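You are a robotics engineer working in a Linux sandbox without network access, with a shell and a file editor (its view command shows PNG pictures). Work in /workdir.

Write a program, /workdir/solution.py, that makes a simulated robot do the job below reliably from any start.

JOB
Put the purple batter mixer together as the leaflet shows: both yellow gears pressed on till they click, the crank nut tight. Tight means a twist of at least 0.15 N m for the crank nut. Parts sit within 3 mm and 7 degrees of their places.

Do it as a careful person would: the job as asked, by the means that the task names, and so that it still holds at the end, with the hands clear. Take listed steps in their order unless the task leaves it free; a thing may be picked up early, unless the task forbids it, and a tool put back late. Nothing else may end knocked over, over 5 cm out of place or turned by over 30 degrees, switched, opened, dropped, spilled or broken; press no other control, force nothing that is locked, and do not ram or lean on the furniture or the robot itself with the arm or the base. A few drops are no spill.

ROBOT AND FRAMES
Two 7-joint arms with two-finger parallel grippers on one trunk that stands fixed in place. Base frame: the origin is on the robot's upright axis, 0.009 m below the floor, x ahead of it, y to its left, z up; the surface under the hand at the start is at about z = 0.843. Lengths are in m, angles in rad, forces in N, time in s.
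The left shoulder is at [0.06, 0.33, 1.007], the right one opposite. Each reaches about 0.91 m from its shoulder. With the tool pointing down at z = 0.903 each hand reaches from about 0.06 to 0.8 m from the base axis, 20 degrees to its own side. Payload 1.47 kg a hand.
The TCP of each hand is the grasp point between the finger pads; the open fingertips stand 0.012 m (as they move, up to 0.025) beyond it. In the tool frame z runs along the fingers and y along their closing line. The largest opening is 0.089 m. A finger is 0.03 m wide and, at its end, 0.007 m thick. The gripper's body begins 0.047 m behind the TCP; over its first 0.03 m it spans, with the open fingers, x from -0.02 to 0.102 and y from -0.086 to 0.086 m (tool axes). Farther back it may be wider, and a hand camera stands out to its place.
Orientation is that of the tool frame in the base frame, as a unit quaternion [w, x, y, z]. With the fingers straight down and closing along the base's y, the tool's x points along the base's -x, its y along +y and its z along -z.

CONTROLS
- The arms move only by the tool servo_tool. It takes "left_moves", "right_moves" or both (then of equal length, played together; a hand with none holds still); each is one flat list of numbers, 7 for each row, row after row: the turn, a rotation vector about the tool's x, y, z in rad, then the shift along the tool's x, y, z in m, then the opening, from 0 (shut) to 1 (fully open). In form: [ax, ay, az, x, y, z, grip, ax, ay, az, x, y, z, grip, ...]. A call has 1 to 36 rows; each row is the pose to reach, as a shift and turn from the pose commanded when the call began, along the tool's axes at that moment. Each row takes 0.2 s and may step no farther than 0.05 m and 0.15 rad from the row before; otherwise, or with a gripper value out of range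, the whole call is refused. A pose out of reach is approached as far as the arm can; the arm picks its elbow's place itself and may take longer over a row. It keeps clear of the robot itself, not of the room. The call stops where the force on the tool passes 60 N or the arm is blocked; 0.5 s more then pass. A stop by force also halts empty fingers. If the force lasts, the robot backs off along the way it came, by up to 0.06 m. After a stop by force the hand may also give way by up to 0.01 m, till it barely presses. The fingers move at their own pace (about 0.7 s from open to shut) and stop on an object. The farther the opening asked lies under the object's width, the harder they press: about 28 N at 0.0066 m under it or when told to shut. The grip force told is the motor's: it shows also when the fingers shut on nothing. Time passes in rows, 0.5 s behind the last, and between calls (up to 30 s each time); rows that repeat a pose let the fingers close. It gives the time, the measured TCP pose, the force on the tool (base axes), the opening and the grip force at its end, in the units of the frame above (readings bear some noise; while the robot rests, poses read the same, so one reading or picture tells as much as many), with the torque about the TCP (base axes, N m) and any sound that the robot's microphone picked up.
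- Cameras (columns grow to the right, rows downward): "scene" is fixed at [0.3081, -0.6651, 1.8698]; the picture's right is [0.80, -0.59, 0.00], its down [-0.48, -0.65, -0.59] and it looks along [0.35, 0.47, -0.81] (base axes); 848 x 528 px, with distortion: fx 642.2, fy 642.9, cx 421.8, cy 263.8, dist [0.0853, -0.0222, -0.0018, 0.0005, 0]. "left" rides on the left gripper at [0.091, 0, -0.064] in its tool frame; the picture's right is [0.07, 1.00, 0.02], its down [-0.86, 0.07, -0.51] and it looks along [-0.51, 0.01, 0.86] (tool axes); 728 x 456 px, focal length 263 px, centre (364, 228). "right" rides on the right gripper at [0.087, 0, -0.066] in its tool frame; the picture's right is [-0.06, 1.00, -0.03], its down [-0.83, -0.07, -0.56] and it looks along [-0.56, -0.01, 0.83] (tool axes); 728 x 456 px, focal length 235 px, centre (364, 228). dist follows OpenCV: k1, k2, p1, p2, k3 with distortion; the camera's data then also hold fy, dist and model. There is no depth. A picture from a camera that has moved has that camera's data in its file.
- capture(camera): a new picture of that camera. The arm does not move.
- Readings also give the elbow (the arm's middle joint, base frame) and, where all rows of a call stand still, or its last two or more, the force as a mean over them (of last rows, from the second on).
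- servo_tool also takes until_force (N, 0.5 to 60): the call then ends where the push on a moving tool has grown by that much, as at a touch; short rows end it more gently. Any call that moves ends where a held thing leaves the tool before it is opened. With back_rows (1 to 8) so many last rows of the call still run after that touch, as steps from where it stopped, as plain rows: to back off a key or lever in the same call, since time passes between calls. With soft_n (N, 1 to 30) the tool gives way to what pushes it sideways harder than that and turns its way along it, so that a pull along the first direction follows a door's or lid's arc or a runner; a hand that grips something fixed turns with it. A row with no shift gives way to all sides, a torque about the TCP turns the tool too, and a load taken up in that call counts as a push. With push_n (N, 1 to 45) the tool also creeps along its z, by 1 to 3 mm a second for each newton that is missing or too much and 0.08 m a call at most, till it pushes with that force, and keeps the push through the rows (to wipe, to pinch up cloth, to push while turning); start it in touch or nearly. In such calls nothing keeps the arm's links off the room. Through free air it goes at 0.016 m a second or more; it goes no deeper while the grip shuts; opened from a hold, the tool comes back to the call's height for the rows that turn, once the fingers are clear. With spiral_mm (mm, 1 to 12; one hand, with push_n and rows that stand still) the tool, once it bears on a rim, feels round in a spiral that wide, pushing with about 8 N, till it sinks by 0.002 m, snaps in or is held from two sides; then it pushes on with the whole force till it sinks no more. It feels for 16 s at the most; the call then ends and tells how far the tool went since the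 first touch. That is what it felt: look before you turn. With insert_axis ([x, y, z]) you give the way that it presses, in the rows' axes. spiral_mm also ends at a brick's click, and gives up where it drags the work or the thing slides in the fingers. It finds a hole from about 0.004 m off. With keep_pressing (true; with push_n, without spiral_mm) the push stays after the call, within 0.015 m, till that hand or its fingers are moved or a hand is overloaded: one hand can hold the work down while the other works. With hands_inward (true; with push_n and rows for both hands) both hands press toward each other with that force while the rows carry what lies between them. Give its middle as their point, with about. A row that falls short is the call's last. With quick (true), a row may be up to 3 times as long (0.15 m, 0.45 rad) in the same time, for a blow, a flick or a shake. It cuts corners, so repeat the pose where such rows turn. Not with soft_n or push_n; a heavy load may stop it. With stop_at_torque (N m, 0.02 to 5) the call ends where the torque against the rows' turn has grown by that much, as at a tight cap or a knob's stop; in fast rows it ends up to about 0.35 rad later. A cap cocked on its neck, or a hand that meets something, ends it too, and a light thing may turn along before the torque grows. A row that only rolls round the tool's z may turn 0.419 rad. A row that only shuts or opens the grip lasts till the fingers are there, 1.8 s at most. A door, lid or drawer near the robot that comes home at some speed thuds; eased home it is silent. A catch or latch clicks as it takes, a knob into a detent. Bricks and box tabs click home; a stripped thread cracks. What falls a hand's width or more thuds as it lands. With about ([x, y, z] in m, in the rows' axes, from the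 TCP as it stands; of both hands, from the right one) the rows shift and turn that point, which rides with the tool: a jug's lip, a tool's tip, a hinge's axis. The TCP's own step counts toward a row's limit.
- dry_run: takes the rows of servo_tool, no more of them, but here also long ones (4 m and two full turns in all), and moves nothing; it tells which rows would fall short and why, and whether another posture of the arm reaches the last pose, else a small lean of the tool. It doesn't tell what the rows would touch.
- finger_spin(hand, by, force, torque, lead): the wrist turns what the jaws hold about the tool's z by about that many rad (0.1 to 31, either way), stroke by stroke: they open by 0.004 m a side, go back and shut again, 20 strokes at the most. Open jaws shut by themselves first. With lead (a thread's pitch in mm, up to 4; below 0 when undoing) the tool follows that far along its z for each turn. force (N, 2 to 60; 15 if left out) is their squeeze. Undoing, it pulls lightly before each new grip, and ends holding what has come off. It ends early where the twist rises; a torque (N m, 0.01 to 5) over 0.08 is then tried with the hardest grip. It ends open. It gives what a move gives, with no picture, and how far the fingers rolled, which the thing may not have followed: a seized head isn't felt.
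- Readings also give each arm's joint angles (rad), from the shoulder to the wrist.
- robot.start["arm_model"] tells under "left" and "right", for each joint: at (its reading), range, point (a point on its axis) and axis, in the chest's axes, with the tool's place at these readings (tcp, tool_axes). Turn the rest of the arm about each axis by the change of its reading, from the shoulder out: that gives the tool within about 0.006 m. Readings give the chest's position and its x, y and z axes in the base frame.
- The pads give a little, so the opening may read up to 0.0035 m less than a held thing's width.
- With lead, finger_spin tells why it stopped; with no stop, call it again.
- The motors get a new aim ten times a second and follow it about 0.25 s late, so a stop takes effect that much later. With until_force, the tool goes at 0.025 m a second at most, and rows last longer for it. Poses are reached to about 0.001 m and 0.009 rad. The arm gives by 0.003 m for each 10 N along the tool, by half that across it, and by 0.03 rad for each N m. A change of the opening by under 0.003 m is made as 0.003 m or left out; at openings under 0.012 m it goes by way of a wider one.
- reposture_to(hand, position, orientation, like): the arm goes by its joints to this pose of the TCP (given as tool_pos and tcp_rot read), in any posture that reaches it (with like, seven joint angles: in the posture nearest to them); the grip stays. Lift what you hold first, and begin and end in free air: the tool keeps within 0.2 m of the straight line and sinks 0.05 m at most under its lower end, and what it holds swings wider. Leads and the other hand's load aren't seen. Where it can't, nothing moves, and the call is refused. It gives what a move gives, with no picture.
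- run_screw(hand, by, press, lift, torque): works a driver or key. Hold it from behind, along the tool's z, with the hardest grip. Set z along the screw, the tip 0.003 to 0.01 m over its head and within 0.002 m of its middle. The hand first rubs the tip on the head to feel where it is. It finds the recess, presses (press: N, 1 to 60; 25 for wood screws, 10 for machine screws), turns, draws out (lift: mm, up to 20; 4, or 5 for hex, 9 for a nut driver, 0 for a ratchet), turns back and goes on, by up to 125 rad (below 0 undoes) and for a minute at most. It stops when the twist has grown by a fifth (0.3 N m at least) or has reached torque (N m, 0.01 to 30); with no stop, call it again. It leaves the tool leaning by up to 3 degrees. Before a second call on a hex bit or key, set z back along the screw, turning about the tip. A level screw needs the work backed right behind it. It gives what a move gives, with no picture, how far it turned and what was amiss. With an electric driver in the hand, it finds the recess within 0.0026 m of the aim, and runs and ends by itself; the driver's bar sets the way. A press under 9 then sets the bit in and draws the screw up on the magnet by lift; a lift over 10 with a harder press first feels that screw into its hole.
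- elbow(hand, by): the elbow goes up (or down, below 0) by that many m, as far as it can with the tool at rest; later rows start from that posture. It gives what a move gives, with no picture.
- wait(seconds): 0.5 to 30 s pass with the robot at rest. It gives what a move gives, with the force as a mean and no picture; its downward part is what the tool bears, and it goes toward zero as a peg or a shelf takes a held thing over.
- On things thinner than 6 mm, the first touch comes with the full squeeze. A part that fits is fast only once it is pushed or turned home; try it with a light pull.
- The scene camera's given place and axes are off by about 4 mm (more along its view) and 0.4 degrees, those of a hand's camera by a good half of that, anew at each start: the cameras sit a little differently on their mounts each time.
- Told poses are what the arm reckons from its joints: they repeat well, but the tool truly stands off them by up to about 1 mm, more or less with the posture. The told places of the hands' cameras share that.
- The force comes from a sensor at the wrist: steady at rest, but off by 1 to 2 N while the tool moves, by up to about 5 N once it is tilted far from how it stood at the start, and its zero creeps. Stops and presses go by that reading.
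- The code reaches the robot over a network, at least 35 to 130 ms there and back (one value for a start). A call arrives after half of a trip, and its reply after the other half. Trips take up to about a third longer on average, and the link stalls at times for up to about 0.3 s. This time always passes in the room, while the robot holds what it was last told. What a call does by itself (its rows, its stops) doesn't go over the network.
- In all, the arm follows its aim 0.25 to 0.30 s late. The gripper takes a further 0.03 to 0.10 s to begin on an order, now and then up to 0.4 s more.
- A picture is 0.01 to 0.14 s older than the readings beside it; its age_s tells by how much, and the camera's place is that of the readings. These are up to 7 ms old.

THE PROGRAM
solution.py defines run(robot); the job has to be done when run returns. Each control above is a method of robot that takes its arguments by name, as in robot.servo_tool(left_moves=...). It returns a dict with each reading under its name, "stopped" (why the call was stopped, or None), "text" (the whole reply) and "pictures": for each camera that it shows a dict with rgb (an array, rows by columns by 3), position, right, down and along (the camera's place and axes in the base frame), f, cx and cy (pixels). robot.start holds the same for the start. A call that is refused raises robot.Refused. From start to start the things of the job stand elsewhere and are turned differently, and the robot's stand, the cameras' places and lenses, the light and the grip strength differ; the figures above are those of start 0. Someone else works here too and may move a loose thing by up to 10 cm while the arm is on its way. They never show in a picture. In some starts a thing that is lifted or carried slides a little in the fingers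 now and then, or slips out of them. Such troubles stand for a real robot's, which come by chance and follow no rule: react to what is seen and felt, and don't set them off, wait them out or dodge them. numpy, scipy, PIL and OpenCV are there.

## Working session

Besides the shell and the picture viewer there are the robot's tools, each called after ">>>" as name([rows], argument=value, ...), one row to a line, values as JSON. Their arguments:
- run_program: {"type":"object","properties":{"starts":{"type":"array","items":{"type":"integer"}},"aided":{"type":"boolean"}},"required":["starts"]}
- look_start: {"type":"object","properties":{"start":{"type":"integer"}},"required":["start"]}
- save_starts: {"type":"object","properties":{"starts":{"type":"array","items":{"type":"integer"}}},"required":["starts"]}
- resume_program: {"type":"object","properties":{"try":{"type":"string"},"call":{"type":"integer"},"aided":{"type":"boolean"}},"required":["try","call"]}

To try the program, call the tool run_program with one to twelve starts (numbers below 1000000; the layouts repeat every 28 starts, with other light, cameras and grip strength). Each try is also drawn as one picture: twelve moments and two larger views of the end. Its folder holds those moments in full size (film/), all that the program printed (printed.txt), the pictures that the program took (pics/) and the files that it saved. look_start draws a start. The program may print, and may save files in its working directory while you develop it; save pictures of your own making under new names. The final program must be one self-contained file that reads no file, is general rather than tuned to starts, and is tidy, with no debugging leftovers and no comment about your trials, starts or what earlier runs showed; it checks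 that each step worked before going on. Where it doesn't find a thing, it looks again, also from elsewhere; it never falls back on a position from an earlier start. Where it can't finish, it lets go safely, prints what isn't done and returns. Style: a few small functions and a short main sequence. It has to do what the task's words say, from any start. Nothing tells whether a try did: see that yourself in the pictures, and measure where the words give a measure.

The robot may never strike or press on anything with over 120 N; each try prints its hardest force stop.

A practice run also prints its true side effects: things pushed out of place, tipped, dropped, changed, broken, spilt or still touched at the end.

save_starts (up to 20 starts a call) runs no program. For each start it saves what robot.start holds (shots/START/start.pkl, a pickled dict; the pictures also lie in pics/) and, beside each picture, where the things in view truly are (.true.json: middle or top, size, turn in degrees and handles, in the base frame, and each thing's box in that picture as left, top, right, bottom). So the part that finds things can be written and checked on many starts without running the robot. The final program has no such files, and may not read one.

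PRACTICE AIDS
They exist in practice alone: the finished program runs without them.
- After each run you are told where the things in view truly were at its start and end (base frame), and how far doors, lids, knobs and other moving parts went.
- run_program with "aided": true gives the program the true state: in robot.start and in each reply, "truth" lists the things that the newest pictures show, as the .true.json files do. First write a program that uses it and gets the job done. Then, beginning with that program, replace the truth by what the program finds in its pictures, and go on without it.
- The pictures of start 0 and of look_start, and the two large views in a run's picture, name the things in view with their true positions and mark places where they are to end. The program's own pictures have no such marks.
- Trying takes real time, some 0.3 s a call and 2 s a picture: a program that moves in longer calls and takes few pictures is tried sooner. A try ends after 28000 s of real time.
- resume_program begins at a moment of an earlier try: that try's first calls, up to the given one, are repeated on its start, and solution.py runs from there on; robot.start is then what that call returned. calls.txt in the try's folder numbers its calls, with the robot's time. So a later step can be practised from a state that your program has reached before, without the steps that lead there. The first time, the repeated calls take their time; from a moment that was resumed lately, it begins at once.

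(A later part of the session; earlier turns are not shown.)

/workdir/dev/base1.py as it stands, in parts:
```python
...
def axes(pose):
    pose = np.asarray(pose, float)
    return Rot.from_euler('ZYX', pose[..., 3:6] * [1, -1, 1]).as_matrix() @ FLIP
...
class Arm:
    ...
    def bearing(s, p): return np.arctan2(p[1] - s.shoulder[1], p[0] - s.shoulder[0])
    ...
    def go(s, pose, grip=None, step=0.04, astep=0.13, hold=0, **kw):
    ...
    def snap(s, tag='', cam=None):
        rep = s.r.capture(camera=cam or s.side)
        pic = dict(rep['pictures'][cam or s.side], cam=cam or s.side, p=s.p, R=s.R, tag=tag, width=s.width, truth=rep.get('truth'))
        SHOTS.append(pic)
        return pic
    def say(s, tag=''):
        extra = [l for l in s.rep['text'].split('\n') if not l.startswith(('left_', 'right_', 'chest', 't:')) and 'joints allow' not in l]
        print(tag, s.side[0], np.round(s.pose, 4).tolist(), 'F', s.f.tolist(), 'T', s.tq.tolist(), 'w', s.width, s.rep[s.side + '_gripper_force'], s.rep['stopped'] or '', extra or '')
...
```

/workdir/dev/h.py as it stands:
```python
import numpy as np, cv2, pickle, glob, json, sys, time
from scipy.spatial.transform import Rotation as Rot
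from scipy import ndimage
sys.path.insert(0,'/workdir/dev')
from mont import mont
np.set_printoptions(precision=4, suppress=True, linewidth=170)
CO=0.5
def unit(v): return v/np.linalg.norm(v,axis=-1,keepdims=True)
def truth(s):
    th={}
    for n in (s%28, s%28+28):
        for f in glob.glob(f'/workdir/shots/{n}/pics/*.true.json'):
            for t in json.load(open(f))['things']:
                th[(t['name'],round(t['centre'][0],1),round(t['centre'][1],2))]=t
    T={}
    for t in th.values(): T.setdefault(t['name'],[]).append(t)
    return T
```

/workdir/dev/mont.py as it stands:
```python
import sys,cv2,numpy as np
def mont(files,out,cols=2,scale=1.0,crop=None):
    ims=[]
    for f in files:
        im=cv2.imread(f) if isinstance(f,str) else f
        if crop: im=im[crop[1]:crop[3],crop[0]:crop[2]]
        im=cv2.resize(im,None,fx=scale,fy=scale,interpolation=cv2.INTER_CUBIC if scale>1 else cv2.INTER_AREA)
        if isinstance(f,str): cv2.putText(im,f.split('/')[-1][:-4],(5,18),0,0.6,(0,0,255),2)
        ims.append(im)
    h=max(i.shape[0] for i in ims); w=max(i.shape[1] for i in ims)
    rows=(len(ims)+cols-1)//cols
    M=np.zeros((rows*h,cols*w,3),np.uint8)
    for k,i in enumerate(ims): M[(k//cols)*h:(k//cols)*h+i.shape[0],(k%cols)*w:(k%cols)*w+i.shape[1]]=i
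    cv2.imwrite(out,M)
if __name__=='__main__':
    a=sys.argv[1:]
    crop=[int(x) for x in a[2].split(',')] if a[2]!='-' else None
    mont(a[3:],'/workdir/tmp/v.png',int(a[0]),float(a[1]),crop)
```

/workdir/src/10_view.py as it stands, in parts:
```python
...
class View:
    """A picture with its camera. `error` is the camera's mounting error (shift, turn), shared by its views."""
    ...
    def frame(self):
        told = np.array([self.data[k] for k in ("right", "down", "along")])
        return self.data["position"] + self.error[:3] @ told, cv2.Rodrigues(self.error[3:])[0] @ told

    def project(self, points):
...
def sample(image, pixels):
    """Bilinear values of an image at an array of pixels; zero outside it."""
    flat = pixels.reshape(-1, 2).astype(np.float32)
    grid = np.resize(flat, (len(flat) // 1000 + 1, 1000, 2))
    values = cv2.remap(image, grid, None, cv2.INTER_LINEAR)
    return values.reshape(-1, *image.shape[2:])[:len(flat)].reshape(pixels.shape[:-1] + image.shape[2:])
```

View /workdir/tmp/v.png

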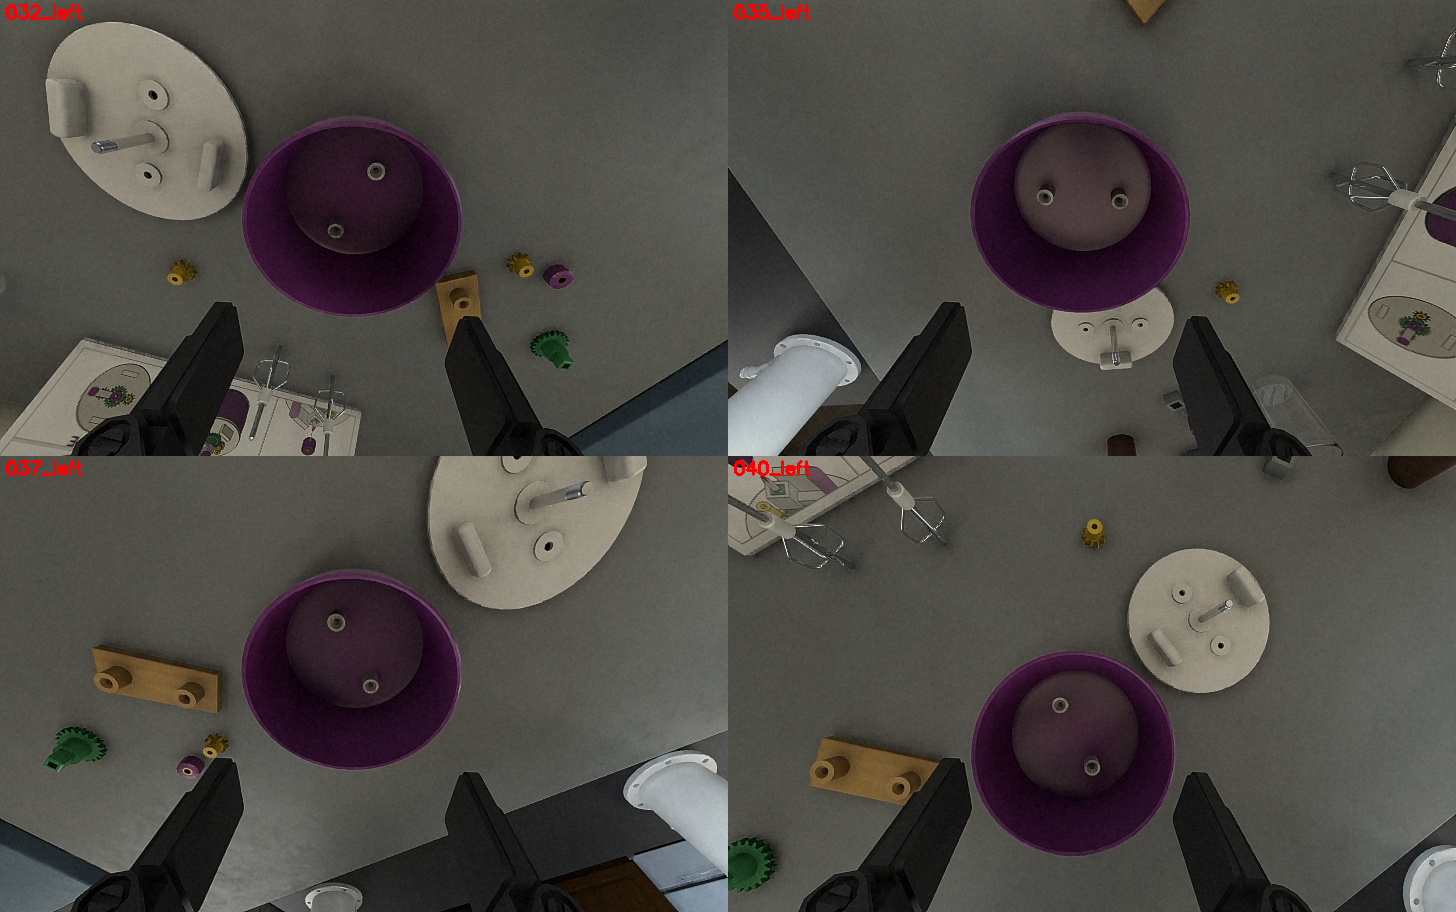

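```bash
cd /workdir && cat > src/20_match.py <<'E'
# ---------------------------------------------------------------- matching outlines to pictures

class Body(NamedTuple):
    """An outline placed in the room: foot point, axes, and scale across and along its axis."""
    edges: np.ndarray
    pos: np.ndarray
    axes: np.ndarray
    scale: np.ndarray

    def at(self, x=0.0, y=0.0, z=0.0):
        return self.pos + self.axes @ (self.scale[[0, 0, 1]] * (x, y, z))

    def moved(self, change, basis=np.eye(3)):
        """Shifted (3), turned (3) and rescaled (2) by `change`; a list of changes gives as many bodies in one."""
        change = np.asarray(change, float)
        turn = Rotation.from_rotvec(change[..., 3:6] @ basis.T).as_matrix()
        gain = 1 + change[6:8] if change.shape == (8,) else 1
        return Body(self.edges, self.pos + change[..., :3] @ basis.T, turn @ self.axes, self.scale * gain)

    @property
    def yaw(self):
        return np.arctan2(self.axes[1, 0], self.axes[0, 0])


def outline(body, view):
    """Pixels of the body's edges in a view, and the picture's normals there, pointing inward."""
    back, size = np.swapaxes(body.axes, -1, -2), body.scale[[0, 0, 1]]
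    points = body.pos[..., None, :] + body.edges[:, :3] * size @ back
    along = body.edges[:, 3:6] @ back
    if body.edges[:, 6].any():
        points = points + unit(np.cross(along, view.frame()[0] - points)) * body.edges[:, 6:7] * size[0]
    pixels = view.project(points)
    tangent = unit(view.project(points + 1e-4 * along) - pixels)
    return pixels, tangent[..., ::-1] * (1, -1)


def contrast(body, view, pixels, normals, gap):
    """The step in colour across the outline, counted in the sense that each edge should have."""
    step = sample(view.lab, pixels + gap * normals) - sample(view.lab, pixels - gap * normals)
    sense = body.edges[:, 7:10]
    return np.where(sense.any(1), (step * sense).sum(-1), np.linalg.norm(step, axis=-1) - 2)


def search(body, views, changes, gap=1.5, basis=np.eye(3)):
    """The one of the changed bodies whose outline the views show best."""
    scores = []
    for chunk in np.array_split(changes, len(changes) * len(body.edges) // 200000 + 1):
        bodies, score = body.moved(chunk, basis), np.zeros(len(chunk))
        for view in views:
            pixels, normals = outline(bodies, view)
            strength = np.tanh(contrast(body, view, pixels, normals, gap) / 12)
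            score += (np.maximum(strength, -0.2) * sample(view.open, pixels)).sum(1)
        scores.append(score)
    return body.moved(changes[np.concatenate(scores).argmax()], basis)


def nearest_edges(body, view, reach):
    """Per outline point: its pixel, normal, the way along the normal to the picture's edge, and a weight."""
    pixels, normals = outline(body, view)
    steps = np.arange(-reach, reach + 0.1, 0.5)
    profile = contrast(body, view, pixels + steps[:, None, None] * normals, normals, 1.0)
    left, mid, right = profile[:-2], profile[1:-1], profile[2:]
    peaks = np.tanh(mid / 12) * ((mid > left) & (mid >= right) & (mid > 2.5))
    best = (peaks * (1 - 0.5 * (steps[1:-1, None] / reach) ** 2)).argmax(0), np.arange(len(pixels))
    way = steps[1:-1][best[0]] + 0.25 * (right - left)[best] / np.maximum((2 * mid - left - right)[best], 1e-6)
    return pixels, normals, np.clip(way, -reach, reach), peaks[best] * sample(view.open, pixels)


def refine(body, views, freedom, reach=4, basis=np.eye(3), cameras=()):
    """Least-squares fit of the outline to the views; `freedom` is the doubt in each of the body's 8 numbers.

    The mounting errors listed in `cameras` are fitted along with it, in place."""
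    doubt = np.r_[freedom, np.tile(MOUNT_DOUBT, len(cameras))]
    free, start = np.flatnonzero(doubt), [error.copy() for error in cameras]

    def apply(x):
        for k, error in enumerate(cameras):
            error[:] = start[k] + (x * doubt)[8 + 6 * k:14 + 6 * k]
        return body.moved((x * doubt)[:8], basis)

    x = np.zeros(len(doubt))
    for span in (reach, reach, (reach + 2) // 2, 2, 2, 2):
        found = [nearest_edges(apply(x), view, span) for view in views]
        pixels, normals, way, weight = (np.concatenate(part) for part in zip(*found))
        nudged = (apply(x + 1e-3 * np.eye(len(x))[k]) for k in free)
        slope = np.array([((np.concatenate([outline(b, v)[0] for v in views]) - pixels) * normals).sum(1) / 1e-3
                          for b in nudged])
        step = np.zeros(len(free))
        for width in span * np.array([1, 0.5, 0.25, 0.25]):
            trust = slope * weight / (1 + ((way - step @ slope) / width) ** 2) ** 2
            step = np.linalg.solve(trust @ slope.T + np.eye(len(free)), trust @ way - x[free])
        x[free] += step
    return apply(x)


def support(body, views):
    """The share of the body's outline that the views show."""
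    hits = total = 0
    for view in views:
        pixels, _, way, weight = nearest_edges(body, view, 2)
        hits += (np.minimum(2 * weight, 1) * (abs(way) < 1.2)).sum()
        total += sample(view.open, pixels).sum()
    return hits / max(total, len(body.edges) / 2)


def grid(*ranges):
    """All combinations of up to six ranges (shifts, then turns) as changes for `search`."""
    ranges += (0,) * (6 - len(ranges))
    return np.stack(np.meshgrid(*ranges), -1).reshape(-1, 6).astype(float)


def span(half, step):
    return np.arange(-round(half / step), round(half / step) + 1) * step
E
cat > src/05_edges.py <<'E'
# ---------------------------------------------------------------- outlines of the parts, in mm of a 150 x 95 bowl

ANY, LIGHT, DARK = (0, 0, 0), (1, 0, 0), (-1, 0, 0)       # how the inside differs from the outside, in Lab
PURPLE, GREEN, YELLOW = (-0.3, 0.85, -0.5), (-0.3, -0.8, 0.6), (0.3, 0, 1)


def ring(radius, z, sense, count=24, x=0):
    a = np.arange(count) * 2 * np.pi / count
    return np.array([[x + radius * c, radius * s, z, -s, c, 0, 0, *sense] for c, s in zip(np.cos(a), np.sin(a))])


def line(a, b, sense, count=6, radius=0):
    way = np.subtract(b, a)
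    return np.array([[*(a + way * (k + 0.5) / count), *unit(way), radius, *sense] for k in range(count)])


def oblong(x0, x1, y0, y1, z, sense, count=5):
    corners = [(x0, y0, z), (x1, y0, z), (x1, y1, z), (x0, y1, z)]
    return np.vstack([line(corners[k - 1], corners[k], sense, count) for k in range(4)])


def rod(radius, z0, z1, sense, count=6, x=0):
    """Both sides of an upright cylinder's silhouette."""
    low, high = (x, 0, z0), (x, 0, z1)
    return np.vstack([line(low, high, sense, count, radius), line(high, low, sense, count, radius)])
E
cat >> dev/h.py <<'E'
from typing import NamedTuple
Rotation=Rot
MOUNT_DOUBT=[.003]*3+[.004]*3
def unit(v): return v/(np.linalg.norm(v,axis=-1,keepdims=True)+1e-12)
def Rz(a): return Rot.from_euler('z',a).as_matrix()
def box(x,y,z): return np.array([(a,b,c) for a in x for b in y for c in z],float)
def mkview(p,err):
    if p['cam']=='scene': return View(p,err['scene'])
    w=p['width']/2
    hid=[box((-.017,.017),(s*(w-.002),s*(w+.012)),(-.03,.015+0.3*(.0444-w))) for s in (1,-1)]+[box((-.02,.022),(s*w,s*(w+.04)),(-.08,-.022)) for s in (1,-1)]+[box((-.02,.03),(-.06,.06),(-.08,-.05))]
    return View(p,err[p['cam']],[p['p']+h@p['R'].T for h in hid])
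def show(bodies,views,size=400,cols=4,pad=10,out='/workdir/tmp/v.png',ret=False,dots=True):
    ims=[]
    for v in views:
        px=np.vstack([outline(b,v)[0] for b in bodies])
        c=(px.min(0)+px.max(0))/2; h=min(400,np.ptp(px,axis=0).max()/2+pad); k=size/2/h
        M=np.array([[k,0,size/2-k*c[0]],[0,k,size/2-k*c[1]]])
        im=cv2.warpAffine(v.data['rgb'][:,:,::-1],M,(size,size),flags=cv2.INTER_CUBIC)
        im=np.clip(im*(215/max(60,np.percentile(im,99.5))),0,255).astype(np.uint8)
        if dots:
            for q in (px-c)*k+size/2: cv2.circle(im,(int(round(q[0])),int(round(q[1]))),1,(0,0,255),-1)
        ims.append(im)
    if ret: return ims
    mont(ims,out,cols)
E
cat > tmp/t2.py <<'E'
exec(open('dev/h.py').read())
for f in ('05_edges','10_view','20_match'): exec(open(f'src/{f}.py').read())
for CO in (0.5,0):
  for s in (0,1,3,9):
    S=pickle.load(open(f'runs/005_start{s}/shots.pkl','rb')); T=truth(s); t=T['mixer bowl'][0]
    for cam in ('left','right'):
        err={c:np.zeros(6) for c in ('left','right','scene')}
        V=[mkview(p,err) for p in S if p['tag'] in('survey','bowl','start','high') and p['cam']==cam]
        E=np.vstack([ring(75,95,PURPLE,90),ring(7.3,26,LIGHT,20,34),ring(7.3,26,LIGHT,20,-34)])
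        b0=Body(E,np.r_[t['centre'][:2],t['foot_top_z'][0]],Rz(np.radians(t['yaw'])),np.array([t['size'][0]/150,t['size'][2]/95]))
        b=refine(b0,V,[.01,.01,.01,0,0,.05,.03,.03],6,cameras=[err[cam]])
        so=[refine(b._replace(edges=ring(7.3,0,LIGHT,20),pos=b.at(x,0,26)),V,[.01,.01,.01,0,0,0,.2,0]) for x in (34,-34)]
        print(s,cam[0],np.round(err[cam]*1e3,1),'rim',np.round((b.at(z=95)-b0.at(z=95))*1e3,1),b.scale/b0.scale,'sock',np.round([np.linalg.norm(so[0].pos-so[1].pos)/2/b.scale[0],so[0].scale[0]/b.scale[0]*7.3,(so[0].pos[2]-b0.pos[2])/b0.scale[1]],2),round(support(b,V),2))
    if s==9: show([b],V[-3:],500,3)
E
python3 tmp/t2.py
```

```text
0 l [ 2.9  0.9  0.6 -1.1  1.5  0.1] rim [-0.8  0.2 -0.8] [1.0004 1.0054] sock [34.67  8.18 24.5 ] 0.8
0 r [ 0.5 -2.  -6.3  0.6  2.9 -1.3] rim [-0.7  0.4 -0.3] [1.0031 1.0009] sock [34.59  7.94 24.8 ] 0.92
1 l [ 1.4 -0.1 -1.5  1.7  1.6 -0.4] rim [-0.4  0.8 -0.7] [1.0028 0.993 ] sock [34.63  8.04 24.55] 0.86
1 r [-3.2 -0.6  4.3  1.5 -2.6  1. ] rim [-0.5  0.4 -0.5] [1.0026 0.9991] sock [34.59  8.01 24.72] 0.96
3 l [-0.3 -0.1  3.6  2.3  3.9  0.3] rim [ 0.   0.2 -0.1] [1.0018 0.9978] sock [34.58  7.98 25.19] 0.92
3 r [ 1.5 -1.3  2.2  3.8  0.1 -3.1] rim [-0.1  0.1  0. ] [1.     1.0043] sock [34.61  7.98 25.45] 0.91
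9 l [ 0.   0.   2.1  5.4  0.7 -0.6] rim [ 0.4  0.5 -0.6] [0.9994 0.9934] sock [34.58  7.92 25.28] 0.78
9 r [ 0.7 -1.8  1.2  2.8  6.   4.7] rim [ 0.8  0.1 -1.9] [0.9988 0.9715] sock [34.51  8.19 24.04] 0.8
0 l [ 3.1  1.1  0.6 -0.4  0.9 -0.2] rim [-0.8  0.2 -0.7] [1.0001 1.0044] sock [34.71  8.16 24.39] 0.8
0 r [ 0.8 -1.5 -6.6  0.7  2.3 -1.1] rim [-0.7  0.5 -0. ] [1.0031 1.0033] sock [34.6   7.93 24.99] 0.91
1 l [ 1.6  0.  -1.6  2.9  0.8 -0.6] rim [-0.4  0.9 -0.7] [1.0029 0.9956] sock [34.64  8.04 24.4 ] 0.86
1 r [-2.9 -0.4  4.1  2.4 -3.3  1. ] rim [-0.5  0.4 -0.4] [1.003  0.9976] sock [34.57  8.01 24.78] 0.96
3 l [0.1 0.2 3.4 3.1 3.6 0.1] rim [0.  0.2 0.1] [1.0018 1.0027] sock [34.61  7.99 25.21] 0.91
3 r [ 1.7 -1.   2.   4.7 -0.5 -3. ] rim [-0.1  0.1  0.2] [0.9995 1.0045] sock [34.62  7.97 25.43] 0.91
9 l [ 0.3  0.2  2.   6.6  0.1 -0.8] rim [ 0.4  0.5 -0.6] [0.9996 0.9942] sock [34.59  7.92 25.24] 0.78
9 r [ 0.9 -1.6  1.1  3.7  5.4  5. ] rim [ 0.7  0.1 -1.9] [0.9989 0.9706] sock [34.49  8.21 24.08] 0.8
```

View /workdir/tmp/v.png

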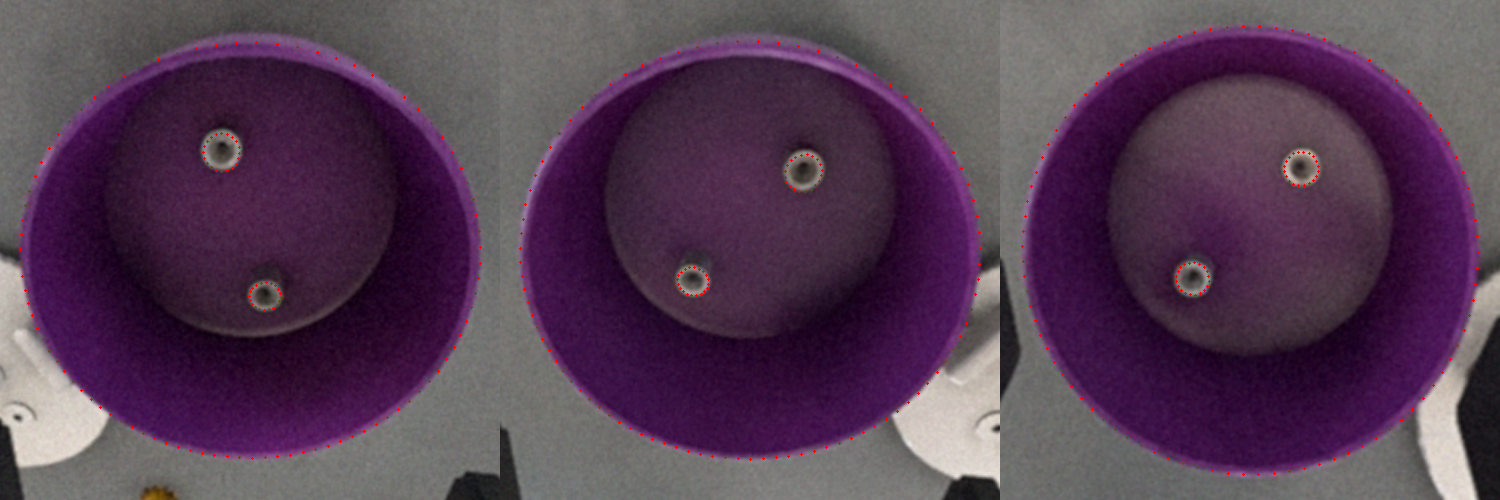

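```bash
cd /workdir && cat > src/00_head.py <<'E'
"""Assembles the batter mixer as its leaflet shows: beaters, lid, small gears, drive gear, crank, nut."""
import itertools
from typing import NamedTuple

import cv2
import numpy as np
from scipy import ndimage
from scipy.spatial.transform import Rotation

cv2.setNumThreads(1)
CO = 0.5
UP = np.array([0.0, 0.0, 1.0])
MOUNT_DOUBT = (0.002, 0.002, 0.004, 0.004, 0.004, 0.004)      # of a camera's told place (m) and axes (rad)


def unit(v):
    return v / (np.linalg.norm(v, axis=-1, keepdims=True) + 1e-12)


def wrap(angle, period=2 * np.pi):
    return (angle + period / 2) % period - period / 2


def turned(yaw, pitch=0.0):
    return Rotation.from_euler("ZY", (yaw, pitch)).as_matrix()


def box(xs, ys, zs):
    return np.array(list(itertools.product(xs, ys, zs)), float)
E
cat > src/06_shapes.py <<'E'
SOCKET_X, SOCKET_Z, RIM_Z = 34.5, 25.2, 95
RIM = ring(75, RIM_Z, PURPLE, 48)
SOCKETS = np.vstack([ring(8, SOCKET_Z, LIGHT, 20, x) for x in (SOCKET_X, -SOCKET_X)])
BOWL = np.vstack([RIM, ring(72, RIM_Z, DARK, 60), SOCKETS])
E
cat > src/30_find.py <<'E'
# ---------------------------------------------------------------- finding things

def tinted(view, colour):
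    light, a, b = cv2.split(view.lab)
    masks = {PURPLE: (a > 11) & (b < -0.25 * a) & (b > -1.2 * a), GREEN: (a < -11) & (b > 4),
             YELLOW: (b > 20) & (b > 0.6 * light) & (a < 0.3 * b)}
    return masks[colour].astype(np.float32)


def votes(points, views, images):
    """The mean of the images at the points, over the views that show them; lowered where those are few."""
    total, count = np.zeros(points.shape[:-1]), np.full(points.shape[:-1], 0.5)
    for view, image in zip(views, images):
        values = sample(cv2.merge([image * view.open, view.open.astype(np.float32)]), view.project(points))
        total, count = total + values[..., 0], count + values[..., 1]
    return total / count


def fit_sockets(bowl, views):
    """The bowl with this rim, turned and made as high as its two sockets show."""
    sockets = search(bowl._replace(edges=SOCKETS), views, grid(0, 0, span(0.014, 0.002), 0, 0, span(1.57, 0.04)))
    rim = bowl.at(z=RIM_Z)
    height = (rim - sockets.at(z=SOCKET_Z))[2] / (RIM_Z - SOCKET_Z)
    return Body(BOWL, rim - UP * RIM_Z * height, sockets.axes, np.array([bowl.scale[0], height]))


def find_bowl(views, ceiling):
    """The bowl, whose foot gives the table's height and whose size gives that of all parts."""
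    points = np.moveaxis(np.mgrid[0.15:1.1:0.015, -0.7:0.7:0.015, ceiling - 0.55:ceiling - 0.1:0.015], 0, -1)
    score = ndimage.gaussian_filter(votes(points, views, [tinted(v, PURPLE) for v in views]) ** 2, 2.5)
    middle = points.reshape(-1, 3)[score.argmax()]
    bowl = Body(RIM, middle - 0.05 * UP, np.eye(3), np.full(2, 0.001))
    bowl = search(bowl, views, grid(span(0.03, 0.006), span(0.03, 0.006), span(0.04, 0.008)), gap=7)
    bowl = refine(bowl, views, (0.01, 0.01, 0.01, 0, 0, 0, 0.1, 0), reach=12)
    bowl = refine(fit_sockets(bowl, views), views, (0.01, 0.01, 0.01, 0, 0, 0.1, 0.03, 0.05), reach=5)
    return bowl
E
cat > tmp/t3.py <<'E'
exec(open('dev/h.py').read())
for f in sorted(glob.glob('src/[0-3]*.py')): exec(open(f).read())
for s in (0,1,3,4,5,6,8,9,10,11):
    S=pickle.load(open(f'runs/005_start{s}/shots.pkl','rb')); T=truth(s); t=T['mixer bowl'][0]
    b0=Body(BOWL,np.r_[t['centre'][:2],t['foot_top_z'][0]],Rz(np.radians(t['yaw'])),np.array([t['size'][0]/150,t['size'][2]/95]))
    err={c:np.zeros(6) for c in ('left','right','scene')}
    V=[mkview(p,err) for p in S]
    def rep(b,V): return np.round((b.pos-b0.pos)*1e3,1),np.round(b.scale/b0.scale,3),round(np.degrees(wrap(b.yaw-b0.yaw,np.pi)),1),round(support(b,V),2)
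    t0=time.time()
    b=find_bowl(V[:5],S[0]['p'][2]); r1=rep(b,V[:5])
    V2=[v for v in V if v.data['tag']!='bowl']
    F=(0.01, 0.01, 0.01, 0, 0, 0.1, 0.03, 0.05)
    b=refine(b._replace(edges=RIM),V2,F[:5]+(0,.03,0),8)
    b=refine(fit_sockets(b,V2),V2,F,6,cameras=list(err.values())); r2=rep(b,V2); e2=np.r_[err['left'][:3],err['right'][:3]]
    b=refine(b,V,F,6,cameras=list(err.values()))
    ri=refine(b._replace(edges=ring(72,95,DARK,60)),V,(0,0,0,0,0,0,.05,0)).scale[0]/b.scale[0]*72
    print(s,*r1,'|',*r2,'|',*rep(b,V),np.round((np.r_[err['left'][:3],err['right'][:3]]-e2)*1e3,1),round(ri,1),round(time.time()-t0,1))
E
python3 tmp/t3.py
cat > dev/e3.py <<'E'
def main(robot):
    L, R = arms = [Arm(robot, 'left'), Arm(robot, 'right')]
    tr = robot.start.get('truth'); T = {}
    for t in tr: T.setdefault(t['name'], []).append(np.array(t['centre']))
    table = tr[0]['foot_top_z'][0]
    for a in arms: a.go(np.r_[0.42, 0.25 * a.sign, table + 0.3, a.pose[3:]])
    for a in arms: a.go([0.35, 0.45 * a.sign, table + 0.3, 0, 0.3, 0])
    def around(a, c, h, views):
        b = a.bearing(c)
        a.go([c[0], c[1], table + 0.2, b + views[0][0], 0, 0])
        for dy, lean, back in views:
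            a.go([c[0] - back * np.cos(b + dy), c[1] - back * np.sin(b + dy), table + h, b + dy, lean, 0], hold=1)
            if 'reach' in a.rep['text'] or a.rep['stopped']: a.say()
            a.snap(tag)
        a.go(np.r_[a.p[:2], table + 0.2, a.pose[3], 0, 0])
    for a in arms:
        tag = 'bowl'; around(a, T['mixer bowl'][0], 0.17, [(-2.1, 0, 0), (2.1, 0, 0), (0, 0, 0), (0, 0.5, 0), (1, -0.3, 0.1)])
        W = [(-2, 0, 0.03), (-0.7, 0, 0.08), (0.7, 0, 0.0), (2, 0, 0.05)]
        if a is L:
            tag = 'nut'; around(a, T['crank nut'][0], 0.065, W)
            tag = 'gear'; around(a, max(T['small gear'], key=lambda c: c[1]), 0.075, [(-0.7, 0, 0.08), (0, 0, 0), (-2, 0, 0.03)])
            tag = 'drive'; around(a, T['drive gear'][0], 0.09, [(-1.2, 0, 0.03), (0, 0, 0.08), (1.5, 0, 0.0)])
            tag = 'beater'; around(a, max(T['wire beater'], key=lambda c: c[1]), 0.15, [(-2, 0, 0.0), (-0.7, -0.5, 0.0), (0.7, -0.7, 0.0), (2, 0, 0.05)])
        else:
            tag = 'lid'; around(a, T['mixer lid'][0], 0.11, [(-2.5, 0, 0.03), (-1.5, 0, 0.08), (0, 0, 0.03)])
            tag = 'crank'; around(a, T['mixer crank'][0], 0.07, [(-2.5, 0, 0.0), (-1.3, 0, 0.08), (0, 0, 0.05), (1, 0, 0.03)])
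        a.go([0.35, 0.3 * a.sign, table + 0.3, 0, 0.3, 0])
        a.go([0.35, 0.45 * a.sign, table + 0.3, 0, 0.3, 0])
E
cat dev/base1.py dev/e3.py > solution.py
```

```text
0 [-3.3 -0.7  4.4] [0.986 0.969] -0.9 0.53 | [-0.6  0.2 -1.5] [1.001 0.997] -0.2 0.77 | [-0.8  0.3 -0.2] [1.001 1.001] -0.3 0.84 [-0.4  0.4 -1.4  0.  -0.  -1.5] 72.0 1.0
1 [-1.   2.7  1.3] [1.006 0.998] -0.5 0.67 | [-0.1  0.4 -0.8] [1.002 0.997] -0.2 0.75 | [-0.4  0.6 -0.5] [1.002 0.998] -0.1 0.81 [-0.3 -0.1 -0.1 -0.   0.  -0.5] 72.0 1.0
3 [-1.1 -0.6 -0.9] [1.009 1.061] -0.5 0.48 | [-1.1  0.3  3.2] [1. 1.] -0.5 0.77 | [-0.1  0.2  0.2] [1. 1.] -0.4 0.85 [-0.2 -0.6  3.1  0.3 -0.9  3. ] 72.0 1.1
4 [-0.3  0.6  1. ] [1. 1.] 0.0 0.52 | [-0.5  0.6  2.3] [0.995 0.995] 0.4 0.7 | [-0.2  0.4  0.6] [0.995 0.996] 0.5 0.71 [-0.1 -0.8  1.4  1.1 -0.3  1.8] 74.5 1.0
5 [-3.4  0.7  4.9] [0.984 0.99 ] 0.4 0.53 | [ 0.  -0.4  1.2] [0.997 1.005] 0.1 0.71 | [-0.1 -0.6  1.5] [0.997 1.006] 0.1 0.71 [ 0.4 -0.2 -0.6  0.4 -0.1 -0.1] 72.0 0.9
6 [ 0.4 -0.3  4.5] [1.001 0.934] 0.3 0.46 | [ 0.4 -0.4  0.4] [1.    0.993] 0.2 0.69 | [ 0.4 -0.9 -0.4] [1.    0.992] 0.2 0.75 [ 0.7 -0.6  0.3  0.5  0.1  1. ] 72.0 0.9
8 [-4.6  1.9 11.2] [1.003 0.914] 3.5 0.39 | [-1.8  0.4  3.5] [0.999 1.001] 0.4 0.74 | [-0.2  0.3 -0.4] [1. 1.] 0.4 0.78 [ 0.4 -1.9  3.7 -0.4  0.5  4.1] 72.0 0.9
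9 [ 0.5 -1.5 -0.8] [0.999 0.993] 0.2 0.61 | [0.7 0.2 0.1] [0.995 0.993] 0.1 0.75 | [ 0.6  0.2 -0.4] [0.996 0.994] 0.0 0.81 [-0.7 -0.1  0.5  1.  -0.2  0.7] 72.0 1.0
10 [1.6 1.6 3.5] [1.001 1.004] 0.1 0.53 | [ 0.  -0.1  1.1] [1.002 1.002] 0.2 0.76 | [ 0.2 -0.1  0.6] [1.002 1.003] 0.2 0.75 [ 0.1 -0.2  0.4  0.  -0.1  0.5] 72.0 0.9
11 [ 3.8  0.7 -2. ] [1.004 1.01 ] 0.4 0.4 | [ 0.5  0.  -1. ] [0.999 1.005] 0.2 0.68 | [ 0.3 -0.1 -0.6] [0.999 1.003] 0.2 0.71 [-0.3 -1.  -0.3 -0.   1.2 -0.1] 72.1 1.0
```

>>> run_program(starts=[15], aided=true)

```text
start 15: the program ran to its end; ended at 165 s after 86 calls; force stops 0; side effects: none; picture: runs/006_start15/film.png
truly, at the start (base frame, m): mixer bowl middle [0.456, -0.176, 0.9], turned 160.0 degrees; wire beater middle [0.665, -0.161, 0.912], turned -135.0 degrees; wire beater middle [0.543, 0.165, 0.912], turned -111.0 degrees; mixer lid middle [0.67, -0.311, 0.887], turned 172.0 degrees; drive gear middle [0.694, 0.097, 0.872], turned -91.0 degrees; mixer crank middle [0.696, -0.46, 0.87], turned -22.0 degrees; small gear middle [0.502, -0.346, 0.862], turned -67.0 degrees; small gear middle [0.448, 0.042, 0.862], turned -136.0 degrees; crank nut middle [0.372, 0.113, 0.86], turned 12.0 degrees; beater holder middle [0.578, 0.021, 0.867], turned -128.0 degrees; tumbler middle [0.508, 0.351, 0.899], turned 100.0 degrees; coffee crock middle [0.4, -0.546, 0.941], turned 160.0 degrees
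truly, at the end (base frame, m): mixer bowl middle [0.456, -0.176, 0.9], turned 160.0 degrees; wire beater middle [0.665, -0.161, 0.912], turned -135.0 degrees; wire beater middle [0.543, 0.165, 0.912], turned -111.0 degrees; mixer lid middle [0.67, -0.311, 0.887], turned 172.0 degrees; drive gear middle [0.694, 0.097, 0.872], turned -91.0 degrees; mixer crank middle [0.654, -0.427, 0.87], turned -20.0 degrees; small gear middle [0.502, -0.346, 0.862], turned -67.0 degrees; small gear middle [0.448, 0.042, 0.862], turned -136.0 degrees; crank nut middle [0.372, 0.113, 0.86], turned 12.0 degrees; coffee crock middle [0.4, -0.546, 0.941], turned 160.0 degrees; tumbler middle [0.508, 0.351, 0.899], turned 100.0 degrees
```

```bash
cd /workdir
cat > tmp/t4.py <<'E'
exec(open('dev/h.py').read())
for f in sorted(glob.glob('src/[0-3]*.py')): exec(open(f).read())
S=pickle.load(open(f'runs/006_start15/shots.pkl','rb')); T=truth(15); t=T['mixer bowl'][0]
b=Body(BOWL,np.r_[t['centre'][:2],t['foot_top_z'][0]],Rz(np.radians(t['yaw'])),np.array([t['size'][0]/150,t['size'][2]/95]))
err={c:np.zeros(6) for c in ('left','right')}
V=[mkview(p,err) for p in S]
F=(0.01, 0.01, 0.01, 0, 0, 0.1, 0.03, 0.05)
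def tag(n): return [v for v in V if v.data['tag']==n]
for r in (10,4): b=refine(b,tag('bowl'),F,r,cameras=list(err.values()))
def body(t,E): return Body(E,np.r_[t['centre'][:2],b.pos[2]],Rz(np.radians(t['yaw'])),b.scale)
TT=dict(nut=T['crank nut'][0],gear=max(T['small gear'],key=lambda t:t['centre'][1]),drive=T['drive gear'][0],beater=max(T['wire beater'],key=lambda t:t['centre'][1]),lid=T['mixer lid'][0],crank=dict(centre=[0.654,-0.427,0.87],yaw=-20))
if __name__=='__main__' and len(sys.argv)==1:
    print(b.pos,b.scale*1e3,err)
    print([(p['tag'],[t['centre'][:2] for t in p['truth'] if t['name']=='mixer crank']) for p in S if p['cam']=='right'])
    ims=[]
    for n,E,k in (('nut',np.vstack([ring(13,16,ANY),ring(13,0,ANY)]),[0,1]),('gear',np.vstack([ring(8,20,ANY),ring(13,0,ANY)]),[0,1,2]),('drive',np.vstack([ring(8,40,ANY),ring(25,0,ANY)]),[0,1,2]),('crank',np.vstack([oblong(-40,40,-12,12,0,ANY),oblong(-40,40,-12,12,36,ANY)]),[0,1,2,3])):
        ims+=show([body(TT[n],E)],[tag(n)[i] for i in k],400,ret=True,dots=False)
    mont(ims,'tmp/v.png',4)
E
python3 tmp/t4.py
```

```text
[ 0.4554 -0.176   0.8491] [1.0746 1.0292] {'left': array([ 0.0003,  0.0007,  0.0014, -0.0008, -0.0006, -0.0024]), 'right': array([-0.0017, -0.0018,  0.0045,  0.0065,  0.0021,  0.0019])}
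[('bowl', [[0.696, -0.46]]), ('bowl', [[0.696, -0.46]]), ('bowl', [[0.696, -0.46]]), ('bowl', [[0.696, -0.46]]), ('bowl', [[0.696, -0.46]]), ('lid', [[0.696, -0.46]]), ('lid', [[0.696, -0.46]]), ('lid', [[0.696, -0.46]]), ('crank', [[0.654, -0.427]]), ('crank', [[0.654, -0.427]]), ('crank', [[0.654, -0.427]]), ('crank', [[0.654, -0.427]])]
```

View /workdir/tmp/v.png

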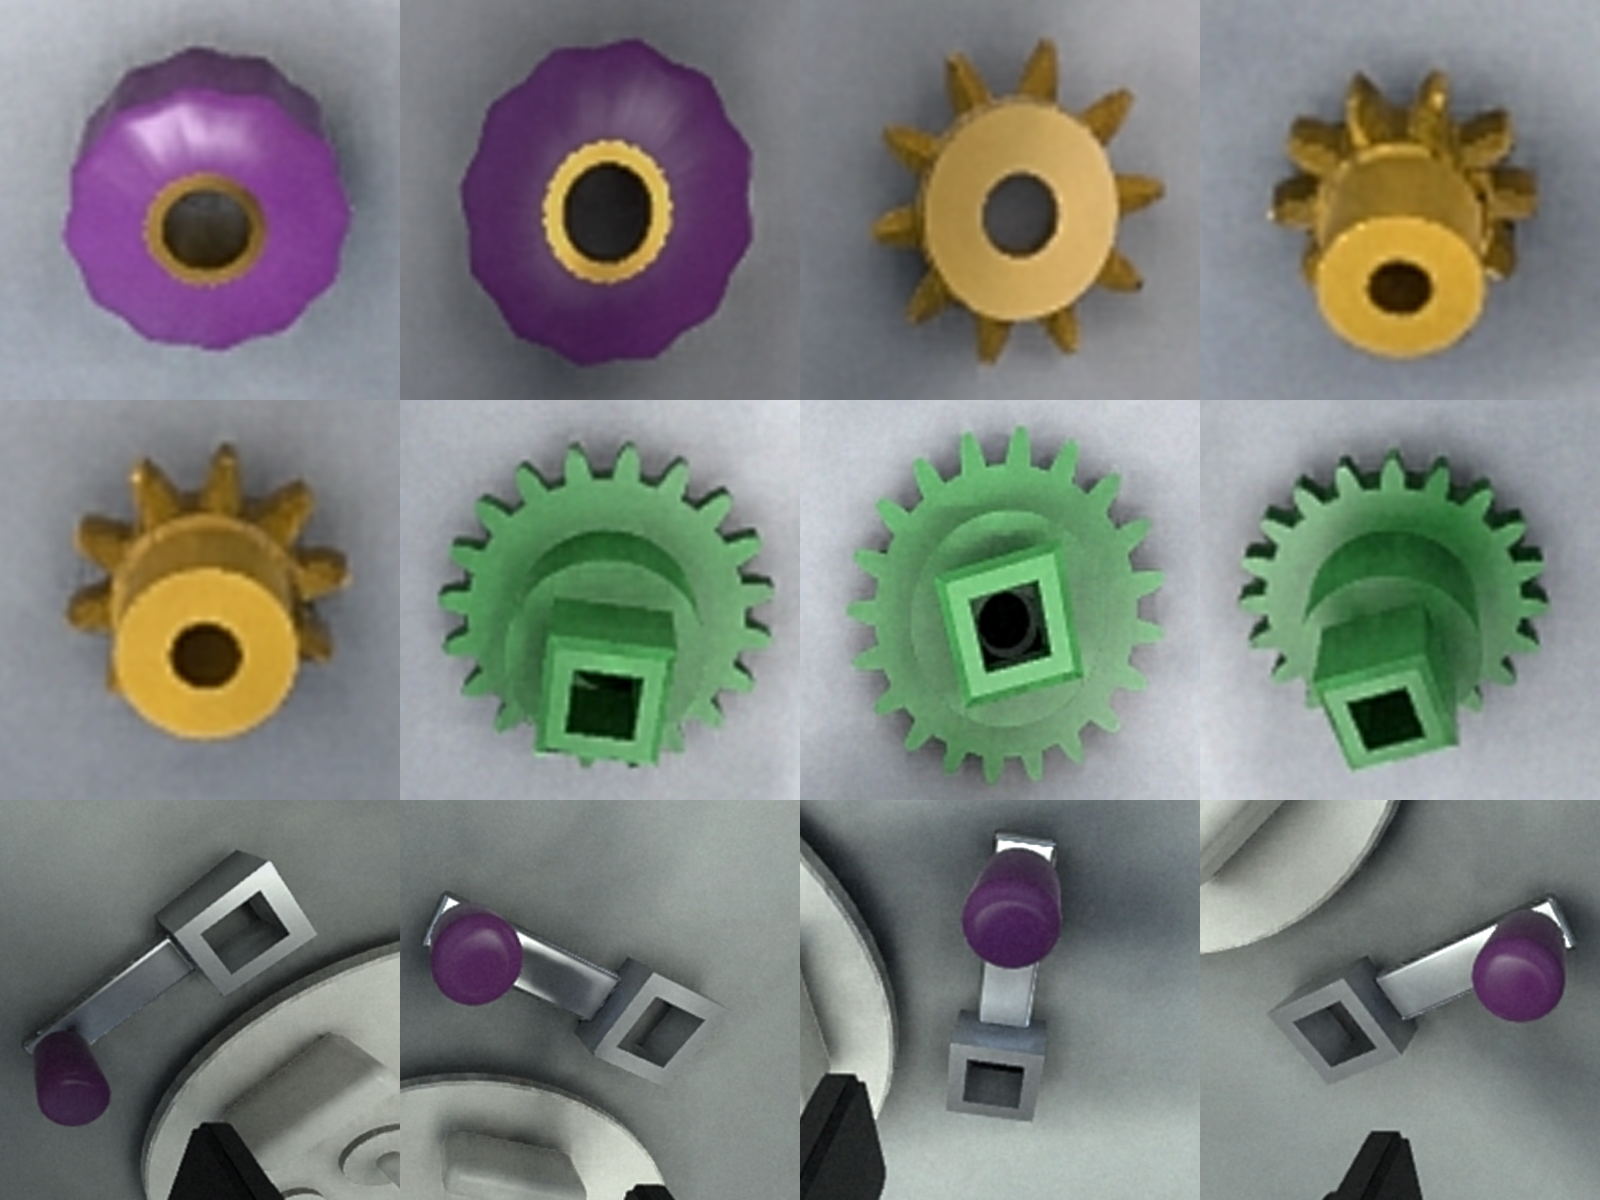

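```bash
cd /workdir && cat > tmp/t5.py <<'E'
import sys; sys.argv.append('x')
exec(open('tmp/t4.py').read())
b=b._replace(pos=np.r_[b.pos[:2],0.8495])
def sq(h,z,s,x=0): return oblong(x-h,x+h,-h,h,z,s,6)
def meas(n,label,mk,r,z,x=0,y=0,yawfree=0):
    B=body(TT[n],mk(r)); B0=B; B=B._replace(pos=B.at(x,y,z))
    B=search(B,tag(n),grid(span(.003,.0005),span(.003,.0005),span(.003,.0005)))
    B=refine(B,tag(n),(.003,.003,.003,0,0,yawfree,.15,0),3)
    print(n,label,'r %.2f'%(r*B.scale[0]/b.scale[0]),'at',np.round((B.pos-B0.pos)@B0.axes/b.scale[[0,0,1]],1),'yaw %.1f'%np.degrees(B.yaw-B0.yaw),'sup %.2f'%support(B,tag(n)))
    return B
C=lambda s:(lambda r:ring(r,0,s,30)); Q=lambda s:(lambda r:sq(r,0,s))
meas('nut','hole',C(DARK),4,16); meas('nut','brass',C(YELLOW),5.5,16); meas('nut','outer',C(PURPLE),12.7,15)
meas('gear','hole',C(DARK),3.1,20); meas('gear','hub',C(LIGHT),8,20)
meas('drive','hole',Q(DARK),4.3,40,yawfree=.1); meas('drive','top',Q(LIGHT),6.3,40,yawfree=.1); meas('drive','hub',C(ANY),13,20)
meas('crank','hole',Q(DARK),8,15,-27.5,yawfree=.1); meas('crank','top',Q(LIGHT),12.5,15,-27.5,yawfree=.1); meas('crank','knob',C(PURPLE),9,34,30)
Bs=[meas('lid','disc',C(LIGHT),77.5,14)]
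for x in (34.5,-34.5): Bs+=[meas('lid','hole',C(DARK),3.6,15,x),meas('lid','boss',C(ANY),10,15,x)]
Bs+=[meas('lid','mid',C(ANY),11,15),meas('lid','post',C(ANY),3,70)]
def side(n,v,xr,zr,k,yaw=None,off=(0,0)):
    B=body(TT[n],BOWL); o=B.at(*off)
    d=unit(np.cross(UP,v.frame()[0]-o)) if yaw is None else B.axes@[np.cos(yaw),np.sin(yaw),0]
    X,Z=np.meshgrid(np.arange(xr[0],xr[1],1/k),np.arange(zr[1],zr[0],-1/k))
    im=sample(v.data['rgb'],v.project(o+X[...,None]*d*b.scale[0]+Z[...,None]*UP*b.scale[1]))[...,::-1].copy()
    im=np.clip(im*(230/np.percentile(im,99.5)),0,255).astype(np.uint8)
    for z in range(0,zr[1],5): y=int((zr[1]-z)*k); cv2.line(im,(0,y),(20 if z%10 else im.shape[1],y),(0,0,255),1); z%10 or cv2.putText(im,str(z),(0,y-2),0,.4,(0,0,255))
    for x in range(xr[0]//5*5,xr[1],5): cv2.line(im,(int((x-xr[0])*k),0),(int((x-xr[0])*k),20 if x%10 else 40),(255,0,0),1)
    return im
ims=[side('beater',v,(-22,22),(-4,124),6) for v in tag('beater')[1:3]]
ims+=[np.vstack([side('lid',tag('lid')[2],(-22,22),(-4,76),6),side('drive',tag('drive')[2],(-22,22),(-4,44),6)])]
ims+=show(Bs,tag('lid')[:1],768,ret=True)
cv2.imwrite('tmp/v.png',np.hstack(ims))
E
python3 tmp/t5.py
```

```text
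nut hole r 4.06 at [-0.7  0.3 16.6] yaw 0.0 sup 0.95
nut brass r 5.63 at [-0.7  0.3 16.7] yaw 0.0 sup 1.00
nut outer r 13.08 at [-0.7  0.4 15.3] yaw 0.0 sup 0.89
gear hole r 2.96 at [ 0.9 -0.7 20.6] yaw 0.0 sup 1.00
gear hub r 7.78 at [ 0.9 -0.7 20.6] yaw 0.0 sup 0.98
drive hole r 4.14 at [ 0.3 -0.9 40.1] yaw 0.3 sup 1.00
drive top r 6.58 at [ 0.4 -0.9 40. ] yaw 0.1 sup 0.76
drive hub r 13.30 at [-3.4  1.6 16.3] yaw 0.0 sup 0.29
crank hole r 7.72 at [-26.   -1.2  15.3] yaw 0.4 sup 0.74
crank top r 12.43 at [-26.   -1.2  15.2] yaw 0.7 sup 0.47
crank knob r 9.54 at [30.8 -0.4 32.3] yaw 0.0 sup 0.71
lid disc r 76.01 at [-0.2  1.1 13.7] yaw 0.0 sup 0.68
lid hole r 2.92 at [33.6 -0.1 18.5] yaw 0.0 sup 0.69
lid boss r 10.27 at [33.8  1.  17.1] yaw 0.0 sup 0.33
lid hole r 3.04 at [-33.5   0.2  18.3] yaw 0.0 sup 0.76
lid boss r 10.18 at [-33.6   0.5  18.3] yaw 0.0 sup 0.53
lid mid r 11.19 at [ 0.2  1.9 11.1] yaw 0.0 sup 0.25
lid post r 2.79 at [-0.   1.2 68.6] yaw 0.0 sup 0.71
```

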